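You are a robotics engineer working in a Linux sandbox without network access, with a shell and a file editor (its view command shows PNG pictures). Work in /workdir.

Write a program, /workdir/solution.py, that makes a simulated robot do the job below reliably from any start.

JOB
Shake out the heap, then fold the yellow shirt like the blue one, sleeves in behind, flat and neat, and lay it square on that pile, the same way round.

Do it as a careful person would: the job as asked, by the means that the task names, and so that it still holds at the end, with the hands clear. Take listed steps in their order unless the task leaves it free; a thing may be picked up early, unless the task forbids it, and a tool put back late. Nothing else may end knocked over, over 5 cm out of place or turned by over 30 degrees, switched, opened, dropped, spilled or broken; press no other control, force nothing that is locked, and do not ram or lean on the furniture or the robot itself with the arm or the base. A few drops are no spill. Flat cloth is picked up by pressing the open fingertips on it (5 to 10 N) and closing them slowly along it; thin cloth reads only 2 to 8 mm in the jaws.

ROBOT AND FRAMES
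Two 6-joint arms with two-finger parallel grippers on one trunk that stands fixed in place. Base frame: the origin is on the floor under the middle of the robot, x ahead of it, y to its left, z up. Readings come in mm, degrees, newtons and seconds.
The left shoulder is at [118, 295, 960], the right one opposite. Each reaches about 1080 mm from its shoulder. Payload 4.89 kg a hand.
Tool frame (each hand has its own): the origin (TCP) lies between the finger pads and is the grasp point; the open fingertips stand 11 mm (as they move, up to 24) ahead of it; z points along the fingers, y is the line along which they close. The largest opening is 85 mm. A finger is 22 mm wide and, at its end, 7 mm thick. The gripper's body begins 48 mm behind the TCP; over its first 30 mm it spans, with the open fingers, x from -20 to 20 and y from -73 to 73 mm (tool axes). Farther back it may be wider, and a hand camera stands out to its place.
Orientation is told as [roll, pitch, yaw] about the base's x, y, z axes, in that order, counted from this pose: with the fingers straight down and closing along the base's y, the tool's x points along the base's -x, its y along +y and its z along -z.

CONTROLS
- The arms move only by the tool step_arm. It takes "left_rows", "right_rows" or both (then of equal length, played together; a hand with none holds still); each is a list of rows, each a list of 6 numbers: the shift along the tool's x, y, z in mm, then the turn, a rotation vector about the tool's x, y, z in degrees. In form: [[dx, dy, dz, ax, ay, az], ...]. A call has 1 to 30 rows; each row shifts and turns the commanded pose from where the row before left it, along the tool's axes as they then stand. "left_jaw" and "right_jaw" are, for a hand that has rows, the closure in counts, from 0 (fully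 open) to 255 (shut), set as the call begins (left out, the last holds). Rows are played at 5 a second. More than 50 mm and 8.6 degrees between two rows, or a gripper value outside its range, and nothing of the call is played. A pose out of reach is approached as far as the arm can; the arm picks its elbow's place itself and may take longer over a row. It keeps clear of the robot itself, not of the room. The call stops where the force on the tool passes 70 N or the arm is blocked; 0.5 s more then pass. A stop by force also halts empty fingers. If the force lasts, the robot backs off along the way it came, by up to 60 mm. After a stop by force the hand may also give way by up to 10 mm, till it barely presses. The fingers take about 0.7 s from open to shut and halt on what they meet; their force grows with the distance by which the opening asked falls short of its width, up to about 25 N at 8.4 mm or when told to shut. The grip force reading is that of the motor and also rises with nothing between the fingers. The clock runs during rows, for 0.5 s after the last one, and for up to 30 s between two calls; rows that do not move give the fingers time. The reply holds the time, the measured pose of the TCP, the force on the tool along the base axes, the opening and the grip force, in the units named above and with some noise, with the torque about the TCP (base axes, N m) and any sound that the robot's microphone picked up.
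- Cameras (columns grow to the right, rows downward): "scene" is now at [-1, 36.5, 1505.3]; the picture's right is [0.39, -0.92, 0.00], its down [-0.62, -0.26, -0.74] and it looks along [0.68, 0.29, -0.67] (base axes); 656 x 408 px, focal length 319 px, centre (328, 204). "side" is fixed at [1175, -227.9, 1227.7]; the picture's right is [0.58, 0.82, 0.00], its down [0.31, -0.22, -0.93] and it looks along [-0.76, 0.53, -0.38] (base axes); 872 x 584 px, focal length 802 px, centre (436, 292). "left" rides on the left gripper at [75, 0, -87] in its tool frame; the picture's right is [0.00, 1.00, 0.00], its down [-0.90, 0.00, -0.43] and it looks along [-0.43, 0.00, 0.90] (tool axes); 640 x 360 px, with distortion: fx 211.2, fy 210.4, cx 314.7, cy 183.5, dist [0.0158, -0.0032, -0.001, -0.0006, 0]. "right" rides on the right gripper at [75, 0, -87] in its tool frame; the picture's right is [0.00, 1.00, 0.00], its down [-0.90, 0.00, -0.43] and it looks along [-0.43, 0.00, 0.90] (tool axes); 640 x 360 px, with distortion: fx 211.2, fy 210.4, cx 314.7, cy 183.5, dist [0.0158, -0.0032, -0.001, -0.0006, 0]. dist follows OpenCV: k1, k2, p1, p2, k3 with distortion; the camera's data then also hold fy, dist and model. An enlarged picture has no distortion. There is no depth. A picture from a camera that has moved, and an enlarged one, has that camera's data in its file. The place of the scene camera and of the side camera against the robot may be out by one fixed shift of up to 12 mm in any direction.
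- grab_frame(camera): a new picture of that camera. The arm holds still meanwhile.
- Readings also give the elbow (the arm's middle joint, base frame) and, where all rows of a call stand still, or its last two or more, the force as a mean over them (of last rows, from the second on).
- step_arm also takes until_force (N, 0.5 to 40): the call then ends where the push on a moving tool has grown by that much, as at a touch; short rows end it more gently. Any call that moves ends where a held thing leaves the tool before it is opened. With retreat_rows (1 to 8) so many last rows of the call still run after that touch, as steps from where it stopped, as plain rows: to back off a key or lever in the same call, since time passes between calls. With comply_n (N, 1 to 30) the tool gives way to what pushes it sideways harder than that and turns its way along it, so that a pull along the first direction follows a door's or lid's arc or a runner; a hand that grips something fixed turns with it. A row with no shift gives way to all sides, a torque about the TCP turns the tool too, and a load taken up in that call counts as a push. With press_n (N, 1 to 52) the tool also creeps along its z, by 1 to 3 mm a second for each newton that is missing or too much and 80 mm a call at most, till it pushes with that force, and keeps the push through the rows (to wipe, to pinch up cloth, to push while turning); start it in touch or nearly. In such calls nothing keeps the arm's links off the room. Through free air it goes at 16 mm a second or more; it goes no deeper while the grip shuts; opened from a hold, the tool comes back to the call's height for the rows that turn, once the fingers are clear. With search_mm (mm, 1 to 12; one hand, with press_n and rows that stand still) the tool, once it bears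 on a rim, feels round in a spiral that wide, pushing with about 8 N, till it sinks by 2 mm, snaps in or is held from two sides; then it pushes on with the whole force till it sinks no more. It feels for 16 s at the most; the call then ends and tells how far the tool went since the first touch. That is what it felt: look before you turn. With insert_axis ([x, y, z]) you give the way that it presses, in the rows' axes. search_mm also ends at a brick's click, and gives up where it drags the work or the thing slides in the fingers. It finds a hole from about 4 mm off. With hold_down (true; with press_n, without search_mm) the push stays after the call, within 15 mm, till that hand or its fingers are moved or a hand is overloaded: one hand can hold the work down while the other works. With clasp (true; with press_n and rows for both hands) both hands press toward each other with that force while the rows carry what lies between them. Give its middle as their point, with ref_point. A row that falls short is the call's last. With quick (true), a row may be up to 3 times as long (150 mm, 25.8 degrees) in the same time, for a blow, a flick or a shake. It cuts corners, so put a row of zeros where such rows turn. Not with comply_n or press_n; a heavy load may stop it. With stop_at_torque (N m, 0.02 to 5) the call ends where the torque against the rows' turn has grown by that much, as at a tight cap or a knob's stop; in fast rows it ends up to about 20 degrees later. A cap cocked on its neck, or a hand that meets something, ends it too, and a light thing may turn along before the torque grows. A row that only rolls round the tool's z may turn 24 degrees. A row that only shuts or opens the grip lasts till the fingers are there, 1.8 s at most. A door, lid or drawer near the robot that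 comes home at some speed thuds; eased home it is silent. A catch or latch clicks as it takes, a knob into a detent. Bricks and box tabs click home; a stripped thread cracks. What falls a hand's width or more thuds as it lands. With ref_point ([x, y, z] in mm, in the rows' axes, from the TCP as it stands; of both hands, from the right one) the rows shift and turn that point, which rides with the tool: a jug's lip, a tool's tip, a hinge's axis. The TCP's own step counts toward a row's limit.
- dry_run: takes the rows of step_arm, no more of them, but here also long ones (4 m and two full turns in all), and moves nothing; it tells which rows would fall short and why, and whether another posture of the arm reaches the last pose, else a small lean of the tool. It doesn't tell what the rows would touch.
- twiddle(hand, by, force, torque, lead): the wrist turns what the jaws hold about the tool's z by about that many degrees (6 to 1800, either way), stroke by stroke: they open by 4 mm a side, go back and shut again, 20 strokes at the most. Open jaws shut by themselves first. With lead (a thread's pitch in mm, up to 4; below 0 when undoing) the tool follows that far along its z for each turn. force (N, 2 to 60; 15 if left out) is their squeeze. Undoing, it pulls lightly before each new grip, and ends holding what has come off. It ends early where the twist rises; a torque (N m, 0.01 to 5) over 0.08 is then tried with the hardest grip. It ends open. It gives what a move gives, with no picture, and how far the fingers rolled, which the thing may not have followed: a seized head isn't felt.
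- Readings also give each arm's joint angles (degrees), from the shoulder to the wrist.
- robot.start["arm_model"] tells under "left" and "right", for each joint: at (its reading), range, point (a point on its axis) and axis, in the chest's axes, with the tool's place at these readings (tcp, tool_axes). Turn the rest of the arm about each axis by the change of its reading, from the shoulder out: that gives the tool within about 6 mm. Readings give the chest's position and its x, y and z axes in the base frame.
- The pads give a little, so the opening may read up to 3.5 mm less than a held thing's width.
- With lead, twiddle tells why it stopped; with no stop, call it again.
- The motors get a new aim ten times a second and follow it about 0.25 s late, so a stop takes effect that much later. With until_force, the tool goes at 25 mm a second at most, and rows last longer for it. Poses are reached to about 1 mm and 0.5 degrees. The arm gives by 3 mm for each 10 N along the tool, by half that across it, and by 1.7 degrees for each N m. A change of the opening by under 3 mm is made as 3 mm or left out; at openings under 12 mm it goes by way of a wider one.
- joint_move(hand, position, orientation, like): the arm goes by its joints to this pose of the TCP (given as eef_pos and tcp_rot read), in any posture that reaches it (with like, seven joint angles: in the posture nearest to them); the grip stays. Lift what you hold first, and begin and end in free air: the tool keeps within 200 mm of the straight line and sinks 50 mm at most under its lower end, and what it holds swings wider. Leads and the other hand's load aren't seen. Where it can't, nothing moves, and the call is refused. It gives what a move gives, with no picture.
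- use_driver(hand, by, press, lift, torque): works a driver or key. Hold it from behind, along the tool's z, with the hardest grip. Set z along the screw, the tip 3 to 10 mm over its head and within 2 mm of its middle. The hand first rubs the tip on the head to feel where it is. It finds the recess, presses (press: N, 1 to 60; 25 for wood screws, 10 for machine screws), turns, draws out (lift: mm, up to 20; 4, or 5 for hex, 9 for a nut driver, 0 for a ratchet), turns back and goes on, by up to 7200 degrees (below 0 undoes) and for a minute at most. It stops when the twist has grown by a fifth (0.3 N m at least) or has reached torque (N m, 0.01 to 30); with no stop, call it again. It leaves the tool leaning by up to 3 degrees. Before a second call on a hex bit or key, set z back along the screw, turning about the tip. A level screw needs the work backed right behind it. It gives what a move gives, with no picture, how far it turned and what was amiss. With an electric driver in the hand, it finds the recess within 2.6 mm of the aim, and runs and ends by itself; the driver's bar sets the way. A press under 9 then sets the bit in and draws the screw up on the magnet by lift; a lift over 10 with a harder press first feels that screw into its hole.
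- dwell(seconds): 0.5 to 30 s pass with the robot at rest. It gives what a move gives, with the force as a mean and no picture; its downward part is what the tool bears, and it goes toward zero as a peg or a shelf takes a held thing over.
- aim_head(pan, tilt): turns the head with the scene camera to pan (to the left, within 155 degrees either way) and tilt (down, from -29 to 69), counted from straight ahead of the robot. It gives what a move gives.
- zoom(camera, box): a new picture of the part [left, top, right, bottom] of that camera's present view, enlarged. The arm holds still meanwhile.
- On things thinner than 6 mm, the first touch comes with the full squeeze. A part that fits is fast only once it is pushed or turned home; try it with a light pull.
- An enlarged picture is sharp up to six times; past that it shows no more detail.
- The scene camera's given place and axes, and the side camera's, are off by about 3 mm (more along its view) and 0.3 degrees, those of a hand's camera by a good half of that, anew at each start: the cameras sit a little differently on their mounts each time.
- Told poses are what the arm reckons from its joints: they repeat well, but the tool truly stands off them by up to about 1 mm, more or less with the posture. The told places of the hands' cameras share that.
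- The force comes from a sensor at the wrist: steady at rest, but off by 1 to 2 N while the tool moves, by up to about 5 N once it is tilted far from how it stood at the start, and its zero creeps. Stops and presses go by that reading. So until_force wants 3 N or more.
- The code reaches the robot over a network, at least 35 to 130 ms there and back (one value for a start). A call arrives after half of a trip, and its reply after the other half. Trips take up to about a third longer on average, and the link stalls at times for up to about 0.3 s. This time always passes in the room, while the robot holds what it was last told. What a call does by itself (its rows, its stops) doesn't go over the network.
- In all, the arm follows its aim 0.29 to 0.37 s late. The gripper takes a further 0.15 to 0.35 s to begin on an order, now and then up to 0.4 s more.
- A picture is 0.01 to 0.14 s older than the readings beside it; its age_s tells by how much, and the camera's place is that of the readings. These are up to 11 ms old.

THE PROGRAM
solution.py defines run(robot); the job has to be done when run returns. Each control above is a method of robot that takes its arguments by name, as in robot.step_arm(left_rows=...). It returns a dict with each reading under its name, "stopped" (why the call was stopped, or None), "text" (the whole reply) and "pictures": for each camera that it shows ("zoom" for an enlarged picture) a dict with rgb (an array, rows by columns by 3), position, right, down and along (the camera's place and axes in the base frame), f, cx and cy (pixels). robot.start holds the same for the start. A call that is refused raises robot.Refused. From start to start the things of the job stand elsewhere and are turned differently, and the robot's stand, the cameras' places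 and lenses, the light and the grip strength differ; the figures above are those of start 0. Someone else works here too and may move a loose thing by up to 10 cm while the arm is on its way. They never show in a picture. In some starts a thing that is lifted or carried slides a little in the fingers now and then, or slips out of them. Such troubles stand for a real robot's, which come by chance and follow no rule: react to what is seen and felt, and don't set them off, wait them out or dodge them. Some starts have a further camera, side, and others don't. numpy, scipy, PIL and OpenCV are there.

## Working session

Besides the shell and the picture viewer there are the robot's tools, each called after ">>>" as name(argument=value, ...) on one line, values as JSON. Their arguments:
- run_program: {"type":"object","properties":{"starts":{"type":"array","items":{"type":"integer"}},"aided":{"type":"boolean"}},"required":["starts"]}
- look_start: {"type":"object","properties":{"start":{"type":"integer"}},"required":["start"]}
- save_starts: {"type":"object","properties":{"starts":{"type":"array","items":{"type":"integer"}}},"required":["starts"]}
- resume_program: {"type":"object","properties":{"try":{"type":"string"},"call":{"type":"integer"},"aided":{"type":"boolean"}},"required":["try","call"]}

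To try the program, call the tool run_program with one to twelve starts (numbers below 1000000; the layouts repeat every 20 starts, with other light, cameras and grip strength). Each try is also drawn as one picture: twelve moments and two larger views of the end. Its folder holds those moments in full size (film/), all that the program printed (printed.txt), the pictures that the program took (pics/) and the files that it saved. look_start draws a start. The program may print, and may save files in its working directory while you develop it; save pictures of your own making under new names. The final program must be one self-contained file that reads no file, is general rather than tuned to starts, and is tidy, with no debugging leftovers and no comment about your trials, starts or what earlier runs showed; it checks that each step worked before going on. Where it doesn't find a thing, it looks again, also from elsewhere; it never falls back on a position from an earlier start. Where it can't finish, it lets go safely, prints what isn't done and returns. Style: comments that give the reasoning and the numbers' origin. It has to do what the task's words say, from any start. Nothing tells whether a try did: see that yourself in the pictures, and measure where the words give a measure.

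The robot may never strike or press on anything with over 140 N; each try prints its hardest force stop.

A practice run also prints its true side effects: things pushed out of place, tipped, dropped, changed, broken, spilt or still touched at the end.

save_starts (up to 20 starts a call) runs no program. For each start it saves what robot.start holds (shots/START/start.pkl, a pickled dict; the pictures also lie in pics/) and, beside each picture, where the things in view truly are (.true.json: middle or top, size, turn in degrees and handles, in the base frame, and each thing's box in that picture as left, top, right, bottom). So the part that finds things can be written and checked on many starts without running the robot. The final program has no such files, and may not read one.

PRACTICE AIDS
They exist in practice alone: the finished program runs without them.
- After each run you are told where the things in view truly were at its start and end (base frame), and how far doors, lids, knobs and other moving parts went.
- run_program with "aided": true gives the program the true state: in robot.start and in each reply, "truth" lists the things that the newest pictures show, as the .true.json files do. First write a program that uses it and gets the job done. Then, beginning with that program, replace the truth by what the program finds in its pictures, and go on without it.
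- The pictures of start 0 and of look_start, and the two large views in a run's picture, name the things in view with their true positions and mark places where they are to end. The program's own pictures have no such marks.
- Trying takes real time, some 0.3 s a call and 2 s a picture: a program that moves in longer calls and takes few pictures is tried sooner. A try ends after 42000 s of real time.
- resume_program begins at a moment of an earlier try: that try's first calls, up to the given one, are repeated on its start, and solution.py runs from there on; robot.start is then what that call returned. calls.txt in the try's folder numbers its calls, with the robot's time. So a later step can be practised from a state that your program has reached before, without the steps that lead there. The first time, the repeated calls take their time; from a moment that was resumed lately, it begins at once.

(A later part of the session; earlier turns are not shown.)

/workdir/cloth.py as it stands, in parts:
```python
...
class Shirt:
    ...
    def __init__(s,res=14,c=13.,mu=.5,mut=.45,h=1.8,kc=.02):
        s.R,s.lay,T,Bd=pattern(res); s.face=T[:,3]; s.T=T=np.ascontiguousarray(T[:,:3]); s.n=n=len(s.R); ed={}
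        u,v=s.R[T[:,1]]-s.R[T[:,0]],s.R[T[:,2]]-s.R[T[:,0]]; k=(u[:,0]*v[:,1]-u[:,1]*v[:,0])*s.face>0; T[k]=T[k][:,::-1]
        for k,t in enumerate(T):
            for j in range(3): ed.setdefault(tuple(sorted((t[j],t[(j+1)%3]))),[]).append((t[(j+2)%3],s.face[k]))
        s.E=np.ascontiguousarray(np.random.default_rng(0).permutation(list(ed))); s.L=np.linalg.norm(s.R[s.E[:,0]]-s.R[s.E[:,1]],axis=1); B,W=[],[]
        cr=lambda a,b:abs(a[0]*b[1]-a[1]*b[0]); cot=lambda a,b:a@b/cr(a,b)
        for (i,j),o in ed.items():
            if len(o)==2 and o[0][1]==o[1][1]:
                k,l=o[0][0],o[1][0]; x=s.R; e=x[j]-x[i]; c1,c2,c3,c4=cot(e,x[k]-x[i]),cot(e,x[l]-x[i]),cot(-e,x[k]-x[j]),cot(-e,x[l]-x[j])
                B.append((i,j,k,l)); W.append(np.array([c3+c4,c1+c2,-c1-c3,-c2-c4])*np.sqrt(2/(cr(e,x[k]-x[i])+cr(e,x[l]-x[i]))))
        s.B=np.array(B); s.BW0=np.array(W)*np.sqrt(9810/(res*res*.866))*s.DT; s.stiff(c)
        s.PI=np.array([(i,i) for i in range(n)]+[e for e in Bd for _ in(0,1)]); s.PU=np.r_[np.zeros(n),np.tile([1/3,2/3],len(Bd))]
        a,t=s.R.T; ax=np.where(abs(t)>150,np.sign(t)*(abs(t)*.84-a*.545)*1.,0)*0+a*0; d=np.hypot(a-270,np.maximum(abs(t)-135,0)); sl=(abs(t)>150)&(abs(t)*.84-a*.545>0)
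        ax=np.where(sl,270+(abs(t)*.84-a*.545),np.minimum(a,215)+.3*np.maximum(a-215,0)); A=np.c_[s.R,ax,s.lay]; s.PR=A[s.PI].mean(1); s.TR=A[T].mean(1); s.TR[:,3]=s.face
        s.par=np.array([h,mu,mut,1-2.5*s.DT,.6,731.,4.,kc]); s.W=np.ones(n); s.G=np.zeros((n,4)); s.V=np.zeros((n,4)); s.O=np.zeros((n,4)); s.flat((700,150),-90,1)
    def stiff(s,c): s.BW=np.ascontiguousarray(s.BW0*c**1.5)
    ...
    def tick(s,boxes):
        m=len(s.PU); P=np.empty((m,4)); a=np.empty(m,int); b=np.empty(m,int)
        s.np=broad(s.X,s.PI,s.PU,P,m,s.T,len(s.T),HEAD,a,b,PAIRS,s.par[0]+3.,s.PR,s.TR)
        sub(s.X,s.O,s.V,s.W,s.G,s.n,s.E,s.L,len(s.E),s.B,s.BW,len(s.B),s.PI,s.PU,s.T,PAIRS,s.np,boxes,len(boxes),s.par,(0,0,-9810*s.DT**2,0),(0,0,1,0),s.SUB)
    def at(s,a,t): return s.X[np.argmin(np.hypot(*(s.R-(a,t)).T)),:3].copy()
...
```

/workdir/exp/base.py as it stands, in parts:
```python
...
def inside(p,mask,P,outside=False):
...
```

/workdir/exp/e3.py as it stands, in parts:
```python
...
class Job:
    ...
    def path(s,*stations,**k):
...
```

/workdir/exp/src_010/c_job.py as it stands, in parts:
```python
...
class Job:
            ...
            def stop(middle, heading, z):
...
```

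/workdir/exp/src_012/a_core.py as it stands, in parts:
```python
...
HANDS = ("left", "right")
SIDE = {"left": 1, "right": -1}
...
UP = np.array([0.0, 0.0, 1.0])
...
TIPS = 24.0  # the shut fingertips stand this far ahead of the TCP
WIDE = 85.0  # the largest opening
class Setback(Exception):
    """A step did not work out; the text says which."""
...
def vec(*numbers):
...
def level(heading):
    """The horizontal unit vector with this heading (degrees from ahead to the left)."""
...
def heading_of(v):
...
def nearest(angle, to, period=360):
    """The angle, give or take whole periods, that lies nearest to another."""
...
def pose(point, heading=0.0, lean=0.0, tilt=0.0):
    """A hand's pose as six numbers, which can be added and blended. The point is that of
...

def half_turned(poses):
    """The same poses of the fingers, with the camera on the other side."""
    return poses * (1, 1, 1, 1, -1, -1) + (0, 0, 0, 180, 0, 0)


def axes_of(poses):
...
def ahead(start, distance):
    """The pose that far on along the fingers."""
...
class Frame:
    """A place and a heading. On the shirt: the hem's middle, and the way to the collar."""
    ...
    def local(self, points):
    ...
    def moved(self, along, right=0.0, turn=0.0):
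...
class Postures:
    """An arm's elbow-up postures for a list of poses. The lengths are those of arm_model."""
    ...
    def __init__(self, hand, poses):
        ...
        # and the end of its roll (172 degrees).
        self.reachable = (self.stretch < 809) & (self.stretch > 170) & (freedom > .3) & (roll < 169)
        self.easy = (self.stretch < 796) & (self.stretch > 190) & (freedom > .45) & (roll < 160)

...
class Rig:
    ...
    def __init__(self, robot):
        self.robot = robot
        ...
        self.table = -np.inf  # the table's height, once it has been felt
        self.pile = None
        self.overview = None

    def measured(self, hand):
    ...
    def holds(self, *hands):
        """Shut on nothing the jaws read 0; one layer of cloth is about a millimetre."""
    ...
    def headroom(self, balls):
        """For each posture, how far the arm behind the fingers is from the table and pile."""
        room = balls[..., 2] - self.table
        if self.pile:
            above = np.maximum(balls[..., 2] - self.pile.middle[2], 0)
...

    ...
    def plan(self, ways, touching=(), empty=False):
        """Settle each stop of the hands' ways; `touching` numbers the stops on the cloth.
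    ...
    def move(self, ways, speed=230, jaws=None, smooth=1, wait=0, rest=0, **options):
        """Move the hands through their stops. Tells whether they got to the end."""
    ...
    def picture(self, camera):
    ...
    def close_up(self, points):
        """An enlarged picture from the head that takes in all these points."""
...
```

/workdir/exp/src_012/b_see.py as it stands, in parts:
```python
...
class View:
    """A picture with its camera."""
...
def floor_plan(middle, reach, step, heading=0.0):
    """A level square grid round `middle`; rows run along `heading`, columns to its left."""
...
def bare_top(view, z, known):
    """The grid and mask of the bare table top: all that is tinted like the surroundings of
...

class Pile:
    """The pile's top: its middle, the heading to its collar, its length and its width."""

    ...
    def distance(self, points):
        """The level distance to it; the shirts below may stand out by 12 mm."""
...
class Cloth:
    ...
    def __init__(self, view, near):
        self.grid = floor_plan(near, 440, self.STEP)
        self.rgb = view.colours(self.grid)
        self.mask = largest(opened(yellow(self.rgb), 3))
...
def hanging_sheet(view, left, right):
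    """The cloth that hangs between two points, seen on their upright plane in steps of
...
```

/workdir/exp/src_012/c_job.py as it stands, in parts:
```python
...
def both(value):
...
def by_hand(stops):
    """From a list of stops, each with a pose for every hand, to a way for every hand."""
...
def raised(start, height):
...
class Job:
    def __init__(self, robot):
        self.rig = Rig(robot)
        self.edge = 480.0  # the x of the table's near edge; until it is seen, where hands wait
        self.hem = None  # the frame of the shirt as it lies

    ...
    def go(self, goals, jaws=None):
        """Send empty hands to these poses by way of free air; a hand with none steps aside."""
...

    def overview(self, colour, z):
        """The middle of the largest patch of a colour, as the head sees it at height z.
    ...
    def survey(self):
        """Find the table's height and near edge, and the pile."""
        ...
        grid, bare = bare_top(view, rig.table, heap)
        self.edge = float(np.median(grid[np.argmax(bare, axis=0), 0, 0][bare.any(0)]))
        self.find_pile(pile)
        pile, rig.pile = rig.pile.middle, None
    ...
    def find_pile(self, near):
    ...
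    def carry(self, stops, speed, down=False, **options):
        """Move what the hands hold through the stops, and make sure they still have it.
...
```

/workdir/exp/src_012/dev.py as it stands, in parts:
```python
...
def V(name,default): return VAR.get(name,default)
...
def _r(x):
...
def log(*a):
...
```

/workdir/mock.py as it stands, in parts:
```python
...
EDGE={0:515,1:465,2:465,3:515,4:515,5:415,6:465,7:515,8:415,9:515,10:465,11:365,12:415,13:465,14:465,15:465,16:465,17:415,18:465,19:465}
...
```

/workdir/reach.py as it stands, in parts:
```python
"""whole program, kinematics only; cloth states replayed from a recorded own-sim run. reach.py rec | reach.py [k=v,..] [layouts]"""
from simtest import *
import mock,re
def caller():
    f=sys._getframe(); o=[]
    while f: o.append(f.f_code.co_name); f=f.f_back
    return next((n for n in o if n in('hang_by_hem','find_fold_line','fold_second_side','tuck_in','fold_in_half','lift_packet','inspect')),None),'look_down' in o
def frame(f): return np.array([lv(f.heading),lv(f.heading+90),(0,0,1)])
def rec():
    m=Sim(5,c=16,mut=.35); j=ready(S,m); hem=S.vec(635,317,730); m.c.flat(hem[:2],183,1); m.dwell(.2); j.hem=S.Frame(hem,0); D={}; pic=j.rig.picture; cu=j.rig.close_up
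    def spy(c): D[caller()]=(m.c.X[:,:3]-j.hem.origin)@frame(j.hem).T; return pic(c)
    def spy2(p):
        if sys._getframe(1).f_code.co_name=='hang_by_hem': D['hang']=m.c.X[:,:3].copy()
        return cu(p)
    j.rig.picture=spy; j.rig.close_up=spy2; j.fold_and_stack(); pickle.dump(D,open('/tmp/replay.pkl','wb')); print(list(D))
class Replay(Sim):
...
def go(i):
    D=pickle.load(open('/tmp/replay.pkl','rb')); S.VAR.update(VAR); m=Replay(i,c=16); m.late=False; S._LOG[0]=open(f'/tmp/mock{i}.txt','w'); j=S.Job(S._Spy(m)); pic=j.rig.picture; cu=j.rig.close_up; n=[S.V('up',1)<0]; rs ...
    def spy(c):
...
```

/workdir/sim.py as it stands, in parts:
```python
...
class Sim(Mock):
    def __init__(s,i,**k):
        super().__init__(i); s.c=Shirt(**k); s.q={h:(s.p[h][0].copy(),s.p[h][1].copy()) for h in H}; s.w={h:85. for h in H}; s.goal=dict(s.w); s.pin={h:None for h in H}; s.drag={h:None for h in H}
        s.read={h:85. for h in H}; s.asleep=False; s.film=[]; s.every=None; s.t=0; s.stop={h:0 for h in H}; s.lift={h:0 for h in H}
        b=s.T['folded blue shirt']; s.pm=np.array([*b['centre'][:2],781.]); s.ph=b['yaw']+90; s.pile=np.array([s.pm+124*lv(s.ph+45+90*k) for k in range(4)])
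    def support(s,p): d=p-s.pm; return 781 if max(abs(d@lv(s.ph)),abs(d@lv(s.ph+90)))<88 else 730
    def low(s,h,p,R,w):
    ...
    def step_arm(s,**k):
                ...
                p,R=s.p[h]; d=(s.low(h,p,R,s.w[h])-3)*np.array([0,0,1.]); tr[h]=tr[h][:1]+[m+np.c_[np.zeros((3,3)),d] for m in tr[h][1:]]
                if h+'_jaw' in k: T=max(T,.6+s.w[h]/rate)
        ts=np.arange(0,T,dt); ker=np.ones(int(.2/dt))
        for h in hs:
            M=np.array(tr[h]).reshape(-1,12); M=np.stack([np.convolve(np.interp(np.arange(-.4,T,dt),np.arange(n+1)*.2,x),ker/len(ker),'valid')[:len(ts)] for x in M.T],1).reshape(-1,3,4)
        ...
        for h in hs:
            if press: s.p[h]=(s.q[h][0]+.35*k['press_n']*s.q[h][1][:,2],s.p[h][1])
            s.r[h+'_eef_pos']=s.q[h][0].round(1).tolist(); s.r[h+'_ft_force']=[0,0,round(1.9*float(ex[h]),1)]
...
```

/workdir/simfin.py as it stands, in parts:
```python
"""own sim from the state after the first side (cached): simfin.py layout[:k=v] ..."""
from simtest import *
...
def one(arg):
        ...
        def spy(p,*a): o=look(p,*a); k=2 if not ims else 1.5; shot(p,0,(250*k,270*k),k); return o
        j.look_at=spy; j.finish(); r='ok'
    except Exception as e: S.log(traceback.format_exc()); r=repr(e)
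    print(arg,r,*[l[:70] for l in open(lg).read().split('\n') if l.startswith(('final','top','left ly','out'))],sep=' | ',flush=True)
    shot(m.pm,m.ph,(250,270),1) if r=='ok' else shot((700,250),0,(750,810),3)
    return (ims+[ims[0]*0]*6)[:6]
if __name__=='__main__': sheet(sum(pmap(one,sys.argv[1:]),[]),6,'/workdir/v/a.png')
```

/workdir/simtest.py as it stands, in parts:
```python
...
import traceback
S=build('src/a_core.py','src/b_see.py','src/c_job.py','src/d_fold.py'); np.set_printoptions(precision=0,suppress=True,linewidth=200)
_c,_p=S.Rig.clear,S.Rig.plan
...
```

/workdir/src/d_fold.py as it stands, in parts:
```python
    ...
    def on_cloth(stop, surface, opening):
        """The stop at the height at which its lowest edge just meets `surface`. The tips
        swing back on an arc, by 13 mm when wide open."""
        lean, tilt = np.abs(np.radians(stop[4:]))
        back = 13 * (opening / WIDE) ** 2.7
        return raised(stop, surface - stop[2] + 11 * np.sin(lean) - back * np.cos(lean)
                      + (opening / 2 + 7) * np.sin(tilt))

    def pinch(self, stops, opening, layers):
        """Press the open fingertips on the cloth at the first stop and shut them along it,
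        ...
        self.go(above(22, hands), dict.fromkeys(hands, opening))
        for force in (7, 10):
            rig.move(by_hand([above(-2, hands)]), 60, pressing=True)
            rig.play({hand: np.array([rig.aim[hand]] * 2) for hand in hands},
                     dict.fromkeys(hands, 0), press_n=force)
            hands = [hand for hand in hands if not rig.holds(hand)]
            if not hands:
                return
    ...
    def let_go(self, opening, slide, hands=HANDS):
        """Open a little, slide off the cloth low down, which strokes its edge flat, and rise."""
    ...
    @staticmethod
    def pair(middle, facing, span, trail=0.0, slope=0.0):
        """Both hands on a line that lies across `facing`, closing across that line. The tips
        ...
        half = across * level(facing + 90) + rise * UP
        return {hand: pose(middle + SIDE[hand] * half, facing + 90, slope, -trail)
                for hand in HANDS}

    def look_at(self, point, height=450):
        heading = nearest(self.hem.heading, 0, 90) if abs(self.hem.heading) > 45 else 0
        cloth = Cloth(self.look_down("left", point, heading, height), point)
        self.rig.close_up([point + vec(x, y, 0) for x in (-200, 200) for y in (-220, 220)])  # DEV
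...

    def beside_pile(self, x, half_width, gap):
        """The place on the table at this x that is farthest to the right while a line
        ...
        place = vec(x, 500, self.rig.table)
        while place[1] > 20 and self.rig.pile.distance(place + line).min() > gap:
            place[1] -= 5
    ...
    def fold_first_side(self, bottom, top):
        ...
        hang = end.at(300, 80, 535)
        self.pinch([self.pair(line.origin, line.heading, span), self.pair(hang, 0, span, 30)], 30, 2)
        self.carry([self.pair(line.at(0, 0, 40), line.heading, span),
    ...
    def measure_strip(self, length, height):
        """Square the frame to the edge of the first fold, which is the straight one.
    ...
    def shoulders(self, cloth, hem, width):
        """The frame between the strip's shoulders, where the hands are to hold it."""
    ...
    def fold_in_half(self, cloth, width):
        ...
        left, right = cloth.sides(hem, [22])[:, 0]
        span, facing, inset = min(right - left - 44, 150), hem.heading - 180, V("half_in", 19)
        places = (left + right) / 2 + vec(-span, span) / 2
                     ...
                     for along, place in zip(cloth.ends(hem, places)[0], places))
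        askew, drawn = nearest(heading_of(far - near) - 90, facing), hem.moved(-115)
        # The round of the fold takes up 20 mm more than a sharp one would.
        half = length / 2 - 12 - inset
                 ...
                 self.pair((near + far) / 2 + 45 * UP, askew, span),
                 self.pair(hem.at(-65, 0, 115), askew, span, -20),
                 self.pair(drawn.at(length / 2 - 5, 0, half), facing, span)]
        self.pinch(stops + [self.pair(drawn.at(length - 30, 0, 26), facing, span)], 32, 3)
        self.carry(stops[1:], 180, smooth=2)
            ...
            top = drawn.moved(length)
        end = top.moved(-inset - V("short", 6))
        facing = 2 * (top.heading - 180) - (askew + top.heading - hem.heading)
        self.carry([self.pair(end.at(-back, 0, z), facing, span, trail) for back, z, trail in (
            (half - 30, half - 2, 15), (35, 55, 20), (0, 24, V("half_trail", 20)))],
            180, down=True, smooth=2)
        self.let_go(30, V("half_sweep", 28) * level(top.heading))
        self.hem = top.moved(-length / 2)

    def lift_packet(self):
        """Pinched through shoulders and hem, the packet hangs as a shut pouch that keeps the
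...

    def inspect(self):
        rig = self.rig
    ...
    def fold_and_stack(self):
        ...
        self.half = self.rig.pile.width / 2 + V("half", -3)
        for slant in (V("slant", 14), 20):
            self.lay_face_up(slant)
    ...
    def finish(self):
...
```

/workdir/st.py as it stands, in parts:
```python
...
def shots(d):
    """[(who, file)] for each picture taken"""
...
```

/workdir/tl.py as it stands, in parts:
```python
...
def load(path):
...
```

```bash
cd /workdir && python3 - <<'EOF'
def sub(f,*pairs):
    s=open(f).read()
    for a,b in pairs:
        assert s.count(a)==1,(f,a,s.count(a)); s=s.replace(a,b)
    open(f,'w').write(s)
sub('cloth.py',("731.,4.,kc])","731.,4.,kc,-1e4])"),("(0,0,1,0),s.SUB)","(0,0,1,0),(1,0,0,0),s.SUB)"))
sub('sim.py',("s.c=Shirt(**k);","s.c=Shirt(**k); s.c.par[8]=EDGE[i]-3;"),("<88 else 730","<88 else 730 if p[0]>EDGE[s.i] else 0"),
 ("                if h+'_jaw' in k: T=max(T,.6+s.w[h]/rate)\n","""                if h+'_jaw' in k: T=max(T,.6+s.w[h]/rate)
                else: p,R=s.q[h]; L=(s.c.X[:,:3]-p)@R; ins=np.flatnonzero((abs(L[:,0])<13)&(abs(abs(L[:,1])-s.w[h]/2-4)<7)&(L[:,2]<45)); s.pin[h]=(ins,L[ins]); s.c.W[ins]=0
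"""),
 ("            if press: s.p[h]=","            if press and h+'_jaw' not in k: s.c.W[s.pin[h][0]]=1; s.pin[h]=None\n            if press: s.p[h]="))
sub('src/a_core.py',('''is from the table and pile."""
        room = balls[..., 2] - self.table
''','''is from the table, the pile
        and the beam that the arms stand on (its top at z = 797, its front at x = 125)."""
        beam = np.hypot(np.maximum(balls[..., 0] - 125, 0), np.maximum(balls[..., 2] - 797, 0))
        room = np.minimum(balls[..., 2] - self.table, beam - 10)
'''),
('''def half_turned(poses):''','''def swing_back(opening):
    """The tips open on an arc, which draws them back by 13 mm when wide open."""
    return 13 * (opening / WIDE) ** 2.7


def half_turned(poses):'''))
s=open('src/d_fold.py').read()
old=s[s.index("    def lift_packet(self):"):s.index("    def inspect(self):")]
new='''    def measure_packet(self):
        """Set the frame on the packet's middle. Returns the view, the packet's length up to
        the shoulders, and its width there."""
        cloth, width = self.measure_strip(self.length / 2, 10)
        top, width = self.shoulders(cloth, self.hem, width)
        return cloth, top, self.hem.local(top.origin)[0], width

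    def slide(self, frames):
        """Lay the open fingertips on the packet and slide it through these frames."""
        rig, opening = self.rig, V("slide_open", 56)
        stops = [self.pair(frame.at(0, 0, 5), frame.heading - 180, 104, splay=12) for frame in frames]
        ways = rig.plan(by_hand(stops), touching=range(len(stops)), empty=True)
        if not ways:
            raise Setback("the shirt lies out of reach")
        self.go({hand: raised(way[0], 55) for hand, way in ways.items()}, both(opening))
        rig.move({hand: [raised(way[0], 3)] for hand, way in ways.items()}, 90, pressing=True)
        rig.move({hand: [raised(stop, 3) for stop in way[1:]] for hand, way in ways.items()}, 110,
                 smooth=2, wait=2, press_n=V("slide_n", 4))
        rig.move({hand: [raised(rig.aim[hand], 55)] for hand in HANDS}, 150)

    def bring_to_edge(self):
        """A pinch from above gets the upper layers only. So the packet is slid till its
        shoulders stand out over the table's edge, where fingers can get under them.
        Returns the frame on that edge, and the packet's length and width."""
        rig, wanted = self.rig, V("over", 32)
        for attempt in range(4):
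            cloth, top, length, width = self.measure_packet()
            middle = top.moved(-length / 2)
            self.edge = near_edge(cloth.view, rig.table, middle.origin + vec(120, 0, 0))
            over, askew = self.edge - top.origin[0], nearest(top.heading, 180) - 180
            log("packet", top.origin, top.heading, length, width, self.edge, over)
            if abs(over + 2 - wanted) < 8 and abs(askew) < 7:
                return Frame(vec(self.edge, top.origin[1], rig.table), 0), length, width
            x = self.edge - wanted + length / 2
            end = Frame(self.beside_pile(x, length / 2, width / 2 + 22, 70), middle.heading - askew)
            # It turns on the way, while there is still room beside the pile.
            turned = Frame(end.origin + min(abs(askew), 45) * vec(.8, 1, 0), end.heading)
            self.slide([middle, Frame((middle.origin + turned.origin) / 2, middle.heading - askew / 2),
                        turned, end])
            self.hem = end.moved(-length / 2)
        raise Setback("the folded shirt could not be slid to the table's edge")

    def clamp(self, rim, span):
        """Bring the lower fingers up under the overhang, then shut the jaws round them."""
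        rig, splay = self.rig, V("splay", 15)
        for trail in range(V("trail", 50), 20, -5):
            ways = rig.plan(by_hand([
                self.pair(rim.at(x, 0, z), 0, span, trail, splay=splay) for x, z in ((0, 0), (-18, -8))]
                + [self.pair(rig.pile.middle + 90 * UP, rig.pile.heading, span, splay=splay)]),
                touching=[0, 1], empty=True)
            if ways and all(way[0][4] == way[1][4] and abs(way[0][4]) < 35 for way in ways.values()):
                break
        else:
            raise Setback("the table's edge is out of reach")

        def lower_tips(opening, *places):
            across = opening / 2 * level(trail)[[0, 2, 1]]
            return {hand: [ahead(way[0] + pose(vec(x, 0, z) + across), swing_back(opening))
                           for x, z in places] for hand, way in ways.items()}

        # As low as the upper fingers allow: they stay 16 mm over the table.
        low, back = max(16 - WIDE * np.sin(np.radians(trail)), -38), -V("over", 32) - 20
        log("clamp", trail, low, ways["left"][0], ways["right"][0])
        self.go({hand: way[0] for hand, way in lower_tips(WIDE, (back, 25)).items()}, both(WIDE))
        rig.move(lower_tips(WIDE, (back, low + 7), (-25, low), (-11, low)), 90)
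        rig.picture("left"), rig.picture("right")  # DEV
        rig.move(lower_tips(WIDE, (-9, -12), (-5, 8)), 70)
        rig.picture("left"), rig.picture("right")  # DEV
        for opening, x in ((56, -4), (28, -2), (0, V("deep", 2))):
            rig.move(lower_tips(max(opening, 8), (x, 8)), 60, both(opening), wait=1, rest=0 if opening else 2,
                     pressing=True)
        rig.picture("left"), rig.picture("right")  # DEV
        if not rig.holds(*HANDS):
            raise Setback("the fingers did not get the folded shirt")
        return trail, {hand: abs(way[0][4]) for hand, way in ways.items()}

    def lay_on_pile(self):
        """Held through shoulders and hem, the packet hangs as a shut pouch that keeps the
        sleeves in. Drawn out over the pile from the fold to the collar, it turns face up."""
        rig = self.rig
        rim, length, width = self.bring_to_edge()
        self.find_pile(rig.pile.middle)
        span = np.clip(width - V("narrower", 38), 112, 150)
        trail, splays = self.clamp(rim, span)

        def hold(point, facing, trail):
            return self.pair(point, facing, span, trail, splay=V("splay", 15))

        pile, held = Frame(rig.pile.middle, rig.pile.heading), length - 28
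        last = length / 2 - 28 + V("last", -14)
        near = last - held + V("near", 0)
        high = rim.at(held, 0, held + 110)
        self.carry([hold(rim.at(18, 0, 50), 0, .8 * trail), hold(rim.at(held - 35, 0, held), 0, 15),
                    hold(high, 0, 5), hold((high + pile.at(near, 0, held + 60)) / 2, pile.heading / 2, 0),
                    hold(pile.at(near - 5, 0, held + 50), pile.heading, 0)], 200, smooth=4, rest=1)
        view = rig.close_up([pile.at(near, 170, 280), pile.at(near, -170, -80)])
        mask, _ = hanging_sheet(view, rig.aim["left"][:3], rig.aim["right"][:3])
        log("pouch", held, (3 * (len(mask) - np.argmax(mask[::-1], axis=0)) * mask.any(0))[30:111:5])
        self.carry([hold(pile.at(along, 0, z), pile.heading, trail) for along, z, trail in (
            (near, held - 4, 0), (near + .42 * held, .72 * held, -15), (last - 18, 48, -30),
            (last, V("last_z", 22), V("last_trail", -30)))], 150, down=True, smooth=2)
        rig.close_up([pile.at(150, 150, 100), pile.at(-150, -150, -20), pile.at(-150, 150, -20)])  # DEV
        self.let_go(V("last_open", 36), V("sweep", 45) * level(pile.heading))
        self.hem = pile

'''
open('src/d_fold.py','w').write(s.replace(old,new))
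sub('src/d_fold.py',('''        """The stop at the height at which its lowest edge just meets `surface`. The tips
        swing back on an arc, by 13 mm when wide open."""''','''        """The stop at the height at which its lowest edge just meets `surface`."""'''),
('''        back = 13 * (opening / WIDE) ** 2.7
        return raised(stop, surface - stop[2] + 11 * np.sin(lean) - back * np.cos(lean)
                      + (opening / 2 + 7) * np.sin(tilt))''','''        return raised(stop, surface - stop[2] + 11 * np.sin(lean) + (opening / 2 + 7) * np.sin(tilt)
                      - swing_back(opening) * np.cos(lean))'''),
("trail=0.0, slope=0.0):","trail=0.0, slope=0.0, splay=0.0):"),
("facing + 90, slope, -trail)\n                for","facing + 90,\n                           slope - SIDE[hand] * splay, -trail) for"),
("def pinch(self, stops, opening, layers):","def pinch(self, stops, opening, layers, least=.6):"),
("        for force in (7, 10):\n","        for force, enough in ((7, least), (10, .6)):\n"),
("if not rig.holds(hand)]\n","if rig.opening(hand) < enough]\n"),
("self.pair(hang, 0, span, 30)], 30, 2)","self.pair(hang, 0, span, 30)], 30, 2, 2.2)"),
("        heading = nearest(self.hem.heading, 0, 90) if abs(self.hem.heading) > 45 else 0\n",""),
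('"left", point, heading, height), point)','"left", point, 0, height), point)'),
('V("half_in", 19)','V("half_in", 13)'),("facing, span)], 32, 3)",'facing, span)], V("half_open", 30), 3)'),
('''(35, 55, 20), (0, 24, V("half_trail", 20)))],''','''(35, 55, 25), (0, V("half_z", 18), V("half_trail", 35)))],'''),
('V("half_sweep", 28)','V("half_sweep", 45)'),('V("short", 6)','V("short", 4)'),('V("slant", 14), 20','V("slant", 8), 18'))
sub('src/b_see.py',('''class Pile:''','''def near_edge(view, z, known):
    """The x at which the table begins; the grid's first bare point lies half a step inside."""
    grid, bare = bare_top(view, z, known)
    columns = bare.any(0) & (abs(grid[0, :, 1] - known[1]) < 300)
    if not columns.any():
        raise Setback("the table's edge was not in sight")
    return float(np.percentile(grid[np.argmax(bare, axis=0), 0, 0][columns], 30)) - 2.5


class Pile:'''),("        self.grid = floor_plan(near, 440, self.STEP)\n","        self.view = view\n        self.grid = floor_plan(near, 440, self.STEP)\n"))
EOF
cat > /tmp/q7.py <<'EOF'
import sys; sys.path.insert(0,'/workdir')
from st import shots,load
from simtest import *
for r,ks in(('012',(0,3,4,6,7,9,10,13,15,18)),('011',(5,8,11,12))):
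  for k in ks:
    F=[f for w,f in shots(f'runs/{r}_start{k}') if ('measure' in w or w=='survey') and 'left' in f]
    print(k,[S.near_edge(S.View(load(f)),730,S.vec(EDGE[k]+200,280,730))-EDGE[k] for f in F],end='; ')
EOF
export OMP_NUM_THREADS=1 OPENBLAS_NUM_THREADS=1; python3 /tmp/q7.py; ls /tmp/side_*
```

```text
0 [2.5, 2.5, 2.5]; 3 [2.5, 7.5, 7.5]; 4 [2.5, 2.5, 2.5, 2.5]; 6 [2.5, 7.5, 7.5, 7.5]; 7 [2.5, 2.5, 2.5]; 9 [2.5, 2.5, 2.5]; 10 [2.5, 2.5, 2.5]; 13 [7.5, 7.5, 7.5]; 15 [-2.5, -2.5, -2.5, -2.5]; 18 [2.5, 2.5, 2.5]; 5 [2.5, 2.5, 7.5]; 8 [2.5, 2.5, 2.5]; 11 [7.5, 47.5, 52.5]; 12 [7.5, 2.5, 2.5]; /tmp/side_3_16.pkl
/tmp/side_5_18.pkl
```

```bash
cd /workdir && cat > ed.py <<'EOF'
def sub(f,*pairs):
    s=open(f).read()
    for a,b in pairs:
        assert s.count(a)==1,(f,a,s.count(a)); s=s.replace(a,b)
    open(f,'w').write(s)
def between(f,a,b,new):
    s=open(f).read(); i=s.index(a); j=s.index(b,i); open(f,'w').write(s[:i]+new+s[j:])
EOF
python3 - <<'EOF'
from ed import *
between('src/b_see.py','def near_edge','class Pile:','')
sub('src/b_see.py',("        self.view = view\n",""))
sub('src/d_fold.py',("            self.edge = near_edge(cloth.view, rig.table, middle.origin + vec(120, 0, 0))\n",""),
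("            cloth, top, length, width = self.measure_packet()\n","""            cloth, width = self.measure_strip(self.length / 2, 10)
            top, width = self.shoulders(cloth, self.hem, width)
            length = self.hem.local(top.origin)[0]
"""))
between('src/d_fold.py','    def measure_packet','    def slide','')
sub('src/d_fold.py',("def beside_pile(self, x, half_width, gap):","def beside_pile(self, x, half_width, gap, limit=20):"),("while place[1] > 20 and","while place[1] > limit and"))
sub('src/c_job.py',("""        self.edge = float(np.median(grid[np.argmax(bare, axis=0), 0, 0][bare.any(0)]))
""","""        self.edge = self.feel_edge(np.median(grid[np.argmax(bare, axis=0), 0, 0][bare.any(0)]))
"""),("    def overview(self, colour, z):",'''    def feel_edge(self, seen):
        """The x of the table's near edge, felt with the side of the shut fingertips."""
        rig = self.rig
        start = pose((seen - 36, 120, rig.table - 12))
        self.go({"left": raised(start, 35)}, {"left": 0})
        rig.move({"left": [start]}, 25, until_force=4)
        rig.move({"left": [rig.aim["left"] + pose((50, 0, 0))]}, 12, until_force=3)
        touch = rig.measured("left")
        if not rig.reading["stopped"] or touch[2] > rig.table - 6:
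            raise Setback("the table's edge was not felt")
        rig.move({"left": [touch + pose((-15, 0, 30))]})
        log("edge", seen, touch[0] + 11)
        return touch[0] + 11

    def overview(self, colour, z):'''))
EOF
grep -n "until_force" mock.py sim.py | cut -c1-330; sed -n '/^def ready/,/^def pmap/p' sim.py | cut -c1-400
```

```text
mock.py:31:                if 'until_force' in k and (p+24*R[:,2])[2]-11*abs(R[2,0])<top+2: s.r['stopped']='touch'; n=j; break
sim.py:58:        if 'until_force' in k: tr={h:[tr[h][0],np.c_[s.p[h][1],s.p[h][0]]] for h in hs}; n=1; T=.9
def ready(S,m,cls='Job',log=None):
    if log: S._LOG[0]=open(log,'w')
    j=getattr(S,cls)(S._Spy(m)); j.rig.table=730.; j.edge=EDGE[m.i]+7.; j.rig.pile=S.Pile(m.pm.copy(),m.ph,183.,180.); j.rig.turn_head(18,38); return j
def pmap(f,items):
```

```bash
cd /workdir && python3 - <<'EOF'
from ed import *
sub('mock.py',("-11*abs(R[2,0])<top+2:","-11*abs(R[2,0])<top+2 and p[0]+11>EDGE[s.i]:"))
sub('sim.py',("EDGE[m.i]+7.","EDGE[m.i]+0."))
sub('simfin.py',("j.look_at=spy; j.finish()","""pic=j.rig.picture
        def spy2(c):
            o=pic(c)
            if sys._getframe(1).f_code.co_name=='clamp' and c=='right': ims.append(np.ascontiguousarray(cv2.resize(o.rgb[60:310,180:450,::-1],(270,250))))
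            return o
        j.rig.picture=spy2; j.look_at=spy; j.finish()"""),("'left ly','out'","'packet','clamp','pouch','WHY'"),("return (ims+[ims[0]*0]*6)[:6]","return (ims[2:]+[ims[0]*0]*7)[:7]"),("[]),6,","[]),7,"),("l[:70]","l[:130]"))
EOF
export OMP_NUM_THREADS=1 OPENBLAS_NUM_THREADS=1; time python3 simfin.py 3 5:c=18
```

```text
3 | ok | top [347.28, -17.12] 353.84 1.82 169.44 | WHY reach right 1 4 [543.2, 379.8, 762.7, 3.6, 48.0, -35.0] 824.54 | packet [613.1, 358.8, 730.0] 94.92 174.57 180.55 515.0 -98.1 | packet [492.1, 158.0, 730.0] 180.0 164.0 172.0 515.0 22.9 | WHY turns [[[0, 0], [0, 1]], [[0, 1], [0, 1]], [[1, 0], [0, 1]], [[1, 1], [0, 1]]] [[515.0, 225.0, 730.0, 90.0, -15.0, -50.0], [51 | WHY turns [[[0, 0], [0, 1]], [[0, 1], [0, 1]], [[1, 0], [0, 1]], [[1, 1], [0, 1]]] [[515.0, 225.0, 730.0, 90.0, -15.0, -45.0], [51 | WHY turns [[[0, 0], [1]], [[0, 1], [1]], [[1, 0], [1]], [[1, 1], [1]]] [[515.0, 225.0, 730.0, 90.0, -15.0, -40.0], [515.0, 91.0, 7 | clamp 35 -32.75 [515.0, 225.0, 730.0, 90.0, -15.0, -35.0] [515.0, 91.0, 730.0, 90.0, 15.0, -35.0] | WHY room left [546.0, 221.6, 711.3, 90.0, -15.0, -35.0] -2.43 | WHY room right [546.0, 94.4, 711.3, 90.0, 15.0, -35.0] -2.43 | pouch 136.0 [0, 0, 114, 123, 129, 129, 111, 102, 90, 90, 108, 132, 132, 126, 33, 0, 0] | WHY reach right 0 4 [785.4, -89.7, 805.9, 111.0, 44.9, 30.0] 819.66 | final [-78.26, 106.54, -103.24, 96.06] 31164.0 [[-73.0, -75.0, -77.0, -74.0, -75.0], [98.0, 94.0, 92.0, 93.0, 102.0]] [[-82.0, -86
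5:c=18 | ok | top [341.73, -9.92] 352.93 1.4 163.96 | WHY reach right 0 4 [540.3, 321.4, 754.6, -4.4, 42.0, -35.0] 814.99 | packet [593.6, 318.3, 730.0] 85.11 172.42 173.23 415.0 -178.56 | packet [387.9, 91.0, 730.0] 180.63 164.14 170.95 415.0 27.07 | WHY turns [[[0, 0], [0, 1]], [[0, 1], [0, 1]], [[1, 0], [0, 1]], [[1, 1], [0, 1]]] [[415.0, 157.5, 730.0, 90.0, -15.0, -50.0], [41 | WHY turns [[[0, 0], [0, 1]], [[0, 1], [0, 1]], [[1, 0], [0, 1]], [[1, 1], [0, 1]]] [[415.0, 157.5, 730.0, 90.0, -15.0, -45.0], [41 | WHY turns [[[0, 0], [1]], [[0, 1], [1]], [[1, 0], [1]], [[1, 1], [1]]] [[415.0, 157.5, 730.0, 90.0, -15.0, -40.0], [415.0, 24.5, 7 | clamp 35 -32.75 [415.0, 157.5, 730.0, 90.0, -9.0, -35.0] [415.0, 24.5, 730.0, 90.0, 15.0, -35.0] | WHY reach left 11 15 [412.2, 216.3, 865.9, 80.3, -8.0, -31.2] 164.74 | WHY reach left 11 23 [411.0, 206.2, 861.6, 81.9, -8.2, -31.9] 165.12 | WHY reach left 19 23 [412.5, 218.8, 866.9, 79.9, -8.0, -31.1] 164.86 | WHY reach left 11 15 [412.2, 216.3, 865.9, 80.3, -8.0, -31.2] 164.74 | WHY room left [446.2, 155.4, 711.1, 90.0, -9.0, -35.0] -1.13 | WHY room right [446.0, 27.9, 711.3, 90.0, 15.0, -35.0] -2.43 | pouch 136.14 [0, 0, 0, 138, 147, 144, 150, 150, 150, 114, 147, 153, 153, 153, 0, 0, 0] | WHY reach right 1 4 [791.8, -136.8, 812.7, 104.0, 15.0, 30.0] 822.15 | final [-100.41, 79.55, -102.35, 81.01] 26524.0 [[-93.0, -96.0, -95.0, -96.0, -98.0], [76.0, 71.0, 74.0, 77.0, 78.0]] [[-89.0, -93.
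real	3m42.419s
user	6m21.780s
sys	0m0.435s
```

View /workdir/v/a.png

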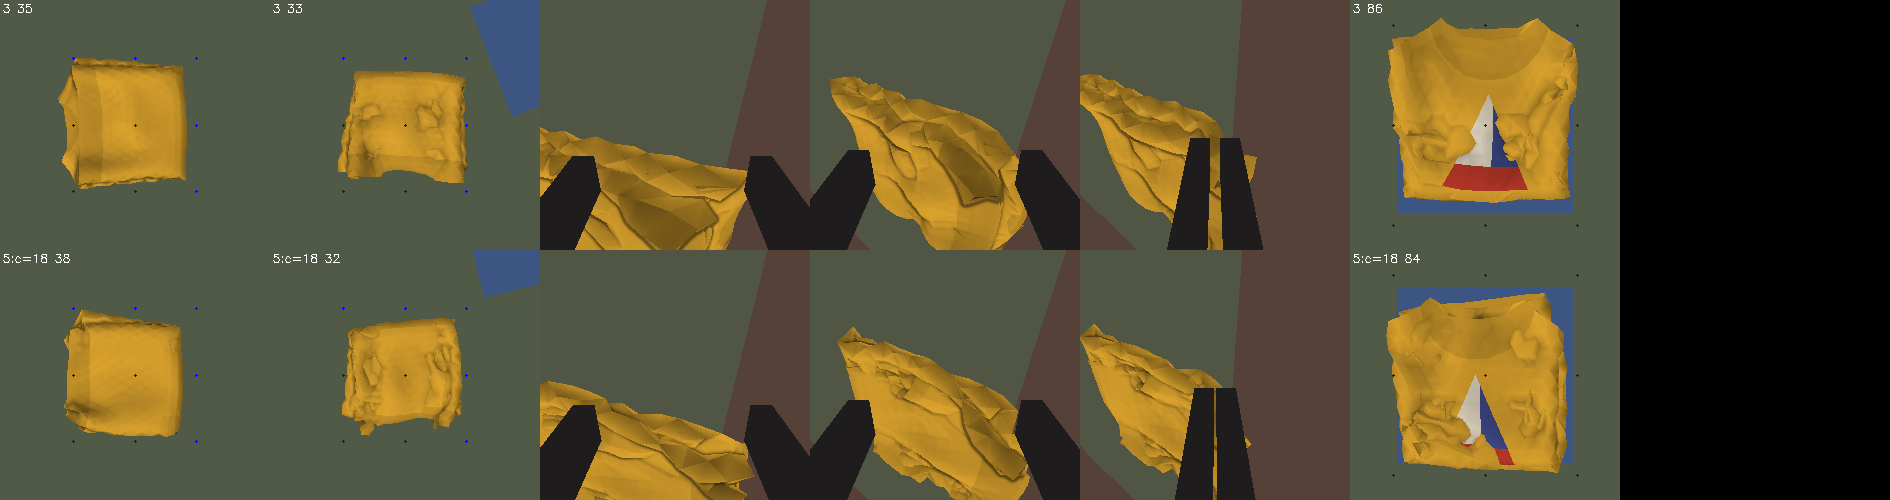

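```bash
cd /workdir && python3 - <<'EOF'
from ed import *
sub('src/a_core.py',("""        beam = np.hypot(np.maximum(balls[..., 0] - 125, 0), np.maximum(balls[..., 2] - 797, 0))
        room = np.minimum(balls[..., 2] - self.table, beam - 10)
        if self.pile:
            above = np.maximum(balls[..., 2] - self.pile.middle[2], 0)
            room = np.minimum(room, np.hypot(self.pile.distance(balls), above))
""","""        blocks = [(self.edge - balls[..., 0], self.table), (balls[..., 0] - 135, 807)]
        if self.pile:
            blocks.append((self.pile.distance(balls), self.pile.middle[2]))
        room = np.min([np.hypot(np.maximum(beside, 0), np.maximum(balls[..., 2] - top, 0))
                       for beside, top in blocks], axis=0)
"""),("(its top at z = 797, its front at x = 125).","(with 10 mm to spare, x < 135 and z < 807)."),
("        self.pile = None\n","        self.edge = 480.0  # the x of its near edge; until it is felt, where the hands wait\n        self.pile = None\n"),
("(self.stretch > 170)","(self.stretch > 150)"),("(self.stretch > 190)","(self.stretch > 185)"))
sub('src/c_job.py',("        self.edge = 480.0  # the x of the table's near edge; until it is seen, where hands wait\n",""))
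for f in('src/c_job.py','src/d_fold.py'):
    s=open(f).read().replace('self.edge','self.rig.edge'); open(f,'w').write(s)
sub('sim.py',("j.edge=","j.rig.edge="))
sub('src/d_fold.py',("""        askew, drawn = nearest(heading_of(far - near) - 90, facing), hem.moved(-115)
""","""        askew = nearest(heading_of(far - near) - 90, facing)
        drawn = hem.moved(-np.clip(hem.at(length)[1] - 310, 60, V("drag", 160)))
"""),("self.pair(hem.at(-65, 0, 115), askew, span, -20)","self.pair(drawn.at(50, 0, 120), askew, span, -20)"),
("""V("half_trail", 35)))],
            180, down=True, smooth=2)""","""V("half_trail", 35)))],
            180, smooth=2)"""),("""V("last_trail", -30)))], 150, down=True, smooth=2)""","""V("last_trail", -30)))], 150, smooth=2)"""))
sub('reach.py',("'lift_packet','inspect')),None),'look_down' in o","'bring_to_edge','clamp','inspect')),None),'look_down' in o,J[0].hem is not None and J[0].hem.heading>140"),("def caller():","J=[0]\ndef caller():"),("D={};","D={}; J[0]=j;"),("n=[S.V('up',1)<0];","n=[S.V('up',1)<0]; J[0]=j;"),("*k[1]);","*k[1]*(1-.7*k[2]));"))
EOF
export OMP_NUM_THREADS=1 OPENBLAS_NUM_THREADS=1; sed -i 's/    m=Sim(5,c=16,mut=.35); j=ready/    S.VAR["slant"]=16; m=Sim(5,c=16,mut=.35); j=ready/' reach.py; python3 reach.py rec && for s in 0 1; do python3 reach.py seed=$s | grep -v " ok "; done; for i in $(seq 0 19); do echo -n "$i "; grep -h "^clamp" /tmp/mock$i.txt | sed 's/\.0//g' | tr '\n' ' '; grep "fold_in_half>let_go>grip" /tmp/mock$i.txt | sed -E 's/.*\| r (\[[^]]*\] \[[^]]*\]).*/\1/'; done
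```

```text
[('hang_by_hem', True, False), 'hang', ('find_fold_line', True, False), ('fold_second_side', True, False), ('tuck_in', True, False), ('fold_in_half', False, False), ('bring_to_edge', True, False), ('bring_to_edge', True, True), (None, True, True), ('clamp', False, True), ('inspect', True, False)]
0 clamp 50 -38 [516.4, 218.2, 730, 90, -15, -50] [516.4, 91, 730, 90, 15, -50] [591, 321, 770] [-23, -28, 14]
1 clamp 45 -38 [465.9, 200.2, 730, 90, -15, -45] [465.9, 75, 730, 90, 15, -45] [547, 277, 768] [-37, -20, 23]
2 clamp 45 -38 [465.9, 193, 730, 90, -15, -45] [465.9, 67, 730, 90, 15, -45] [533, 307, 772] [-20, -11, 13]
3 clamp 50 -38 [516.4, 213.2, 730, 90, -15, -50] [516.4, 86, 730, 90, 15, -50] [553, 331, 771] [-22, -22, 18]
4 clamp 50 -38 [516.4, 131.2, 730, 90, -15, -50] [516.4, 6, 730, 90, 15, -50] [600, 297, 771] [-22, -22, 12]
5 clamp 25 -19.92 [415.9, 153.5, 730, 90, -15, -25] [415.9, 28.4, 730, 90, 15, -25] [545, 292, 772] [-20, -11, 9]
6 clamp 45 -38 [465.9, 157.2, 730, 90, -15, -45] [465.9, 32, 730, 90, 15, -45] [547, 303, 772] [-20, -11, 13]
7 clamp 50 -38 [516.4, 175.2, 730, 90, -15, -50] [516.4, 50, 730, 90, 15, -50] [560, 299, 772] [-21, -17, 13]
8 clamp 35 -32.75 [415.9, 145.3, 730, 90, -15, -35] [415.9, 20.4, 730, 90, 15, -35] [531, 251, 769] [-36, -15, 16]
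9 clamp 50 -38 [516.4, 172.4, 730, 90, -15, -50] [516.4, 46, 730, 90, 15, -50] [573, 278, 772] [-21, -17, 9]
10 clamp 25 -19.92 [465.9, 229.2, 730, 90, -15, -25] [465.9, 104.4, 730, 90, 15, -25] [544, 347, 770] [-23, -28, 16]
11 clamp 35 -32.75 [366.2, 131.1, 730, -90, 9, 35] [366.2, 5.2, 730, 90, 15, -35] [586, 269, 772] [-20, -11, 6]
12 clamp 25 -19.92 [415.9, 160.2, 730, 90, -15, -25] [415.9, 33, 730, 90, 15, -25] [512, 293, 769] [-36, -15, 24]
13 clamp 45 -38 [465.9, 200, 730, 90, -15, -45] [465.9, 74, 730, 90, 15, -45] [533, 312, 772] [-20, -11, 15]
14 clamp 45 -38 [465.9, 211.2, 730, 90, -15, -45] [465.9, 84, 730, 90, 15, -45] [535, 332, 771] [-22, -22, 16]
15 clamp 45 -38 [465.9, 197.8, 730, 90, -15, -45] [465.9, 70.6, 730, 90, 15, -45] [547, 303, 772] [-21, -17, 14]
16 clamp 45 -38 [465.9, 189.2, 730, 90, -15, -45] [465.9, 64, 730, 90, 15, -45] [522, 290, 768] [-38, -20, 23]
17 clamp 35 -32.75 [415.9, 184, 730, 90, -3, -35] [415.9, 58, 730, 90, 15, -35] [547, 251, 769] [-36, -15, 17]
18 clamp 45 -38 [465.9, 154.3, 730, 90, -15, -45] [465.9, 28.5, 730, 90, 15, -45] [529, 357, 770] [-23, -28, 21]
19 clamp 45 -38 [465.9, 187, 730, 90, -15, -45] [465.9, 61, 730, 90, 15, -45] [522, 256, 769] [-36, -15, 15]
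```

```bash
cd /workdir && cat > exp/e5.py <<'EOF'


def run(robot):
    job=Job(robot); rig=job.rig; job.survey(); E=rig.edge
    job.go({'left':pose((E-10,130,rig.table+40),90,-15,-30)},{'left':85})
    for y in(150,190,230,270):
        o=[]
        for turn in(0,1):
          for tr in(35,45):
            for x in(-10,25):
                p=pose((E+x,y,rig.table),90,-15,-tr)
                if turn: p=half_turned(p); p[3]-=360
                if turn and (x>0 or E>400): continue
                P=np.linspace(rig.aim['left'],p,3); A=axes_of(P); B=A[:-1].transpose(0,2,1)
                rows=np.hstack([(B@np.diff(P[:,:3]-TIPS*A[...,2],axis=0)[...,None])[...,0],Rotation.from_matrix(B@A[1:]).as_rotvec(degrees=True)]).tolist()
                t=robot._r.dry_run(left_rows=rows)['text']; a=Postures('left',p[None])
                log('DRY',y,turn,tr,x,'stretch',int(a.stretch[0]),'rad',int(np.hypot(*(a.balls[0,5,:2]-(60,420)))),'room',int(rig.headroom(a.balls)[0]),t[:260].replace('\n',' '))
    y=job.beside_pile(E+55,87,105,70)[1]; rig.picture=lambda c:0
    try: job.clamp(Frame(vec(E,y,rig.table),0),122)
    except Setback as e: log(repr(e))
    job.go({})
EOF
sed -i 's/(self.stretch > 150)/(self.stretch > 140)/; s/(self.stretch > 185)/(self.stretch > 165)/' src/a_core.py; ./mk.sh 1500 src/a_core.py src/b_see.py src/c_job.py src/d_fold.py exp/e5.py
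```

```text
(no output)
```

>>> run_program(starts=[10,11,12], aided=true)

```text
start 10: the program ran to its end; ended at 50 s after 45 calls; force stops 0; side effects: none; picture: runs/013_start10/film.png
truly, at the start (base frame, mm): yellow shirt middle [706.0, 348.0, 754.0], its own corners (two of the hem, then the upper outer ends) [[719.0, 444.0, 735.0], [794.0, 262.0, 733.0], [731.0, 305.0, 738.0], [651.0, 342.0, 733.0]], the middle of its top edge [772.0, 372.0, 731.0], 20% lying open; folded blue shirt middle [670.0, -32.0, 768.0], turned -76.0 degrees; folded white shirt middle [664.0, -25.0, 743.0], turned -78.0 degrees
truly, at the end (base frame, mm): yellow shirt middle [706.0, 348.0, 754.0], its own corners (two of the hem, then the upper outer ends) [[719.0, 444.0, 735.0], [794.0, 262.0, 733.0], [731.0, 305.0, 738.0], [651.0, 342.0, 733.0]], the middle of its top edge [772.0, 372.0, 731.0], 20% lying open; china cabinet right door middle [351.0, -608.0, 1127.0], turned to 0.0 degrees (shut 0.0, open 100.0); folded blue shirt middle [670.0, -32.0, 768.0], turned -76.0 degrees; folded white shirt middle [664.0, -25.0, 743.0], turned -78.0 degrees
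truly, parts that move: china cabinet right door turns from 0 (shut) to 100 (open) degrees: 0 at the start, 0 to 0 on the way, 0 at the end

start 11: the program ran to its end; ended at 35 s after 22 calls; force stops 0; side effects: none; picture: runs/013_start11/film.png
truly, at the start (base frame, mm): yellow shirt middle [814.0, -187.0, 754.0], its own corners (two of the hem, then the upper outer ends) [[716.0, -180.0, 735.0], [894.0, -94.0, 733.0], [855.0, -160.0, 739.0], [822.0, -241.0, 733.0]], the middle of its top edge [786.0, -123.0, 731.0], 20% lying open; china cabinet left door middle [675.0, -708.0, 1127.0], turned to 0.0 degrees (shut 0.0, open 100.0); china cabinet right door middle [251.0, -708.0, 1127.0], turned to 0.0 degrees (shut 0.0, open 100.0); coffee cup middle [546.0, -783.0, 825.0], turned -177.0 degrees; folded blue shirt middle [539.0, -173.0, 768.0], turned -104.0 degrees; folded white shirt middle [531.0, -177.0, 743.0], turned -107.0 degrees; coffee cup middle [681.0, -783.0, 825.0], turned -177.0 degrees
truly, at the end (base frame, mm): yellow shirt middle [814.0, -187.0, 754.0], its own corners (two of the hem, then the upper outer ends) [[716.0, -180.0, 735.0], [894.0, -94.0, 733.0], [855.0, -160.0, 739.0], [822.0, -241.0, 733.0]], the middle of its top edge [786.0, -123.0, 731.0], 20% lying open; folded blue shirt middle [539.0, -173.0, 768.0], turned -104.0 degrees; folded white shirt middle [531.0, -177.0, 743.0], turned -107.0 degrees
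truly, parts that move: china cabinet left door turns from 0 (shut) to 100 (open) degrees: 0 at the start, 0 to 0 on the way, 0 at the end; china cabinet right door turns from 0 (shut) to 100 (open) degrees: 0 at the start, 0 to 0 on the way, 0 at the end
", line 662, in go
    raise Setback("a hand was stopped on its way")
<run_path>.Setback: a hand was stopped on its way

start 12: the program ran to its end; ended at 50 s after 45 calls; force stops 0; side effects: none; picture: runs/013_start12/film.png
truly, at the start (base frame, mm): yellow shirt middle [651.0, 311.0, 753.0], its own corners (two of the hem, then the upper outer ends) [[738.0, 350.0, 732.0], [741.0, 281.0, 733.0], [652.0, 237.0, 743.0], [588.0, 344.0, 735.0]], the middle of its top edge [629.0, 256.0, 732.0], 20% lying open; folded blue shirt middle [661.0, -80.0, 768.0], turned -70.0 degrees; folded white shirt middle [655.0, -75.0, 743.0], turned -73.0 degrees
truly, at the end (base frame, mm): yellow shirt middle [651.0, 311.0, 753.0], its own corners (two of the hem, then the upper outer ends) [[738.0, 350.0, 732.0], [741.0, 281.0, 733.0], [652.0, 237.0, 743.0], [588.0, 344.0, 735.0]], the middle of its top edge [629.0, 256.0, 732.0], 20% lying open; folded blue shirt middle [661.0, -80.0, 768.0], turned -70.0 degrees; folded white shirt middle [655.0, -75.0, 743.0], turned -73.0 degrees
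```

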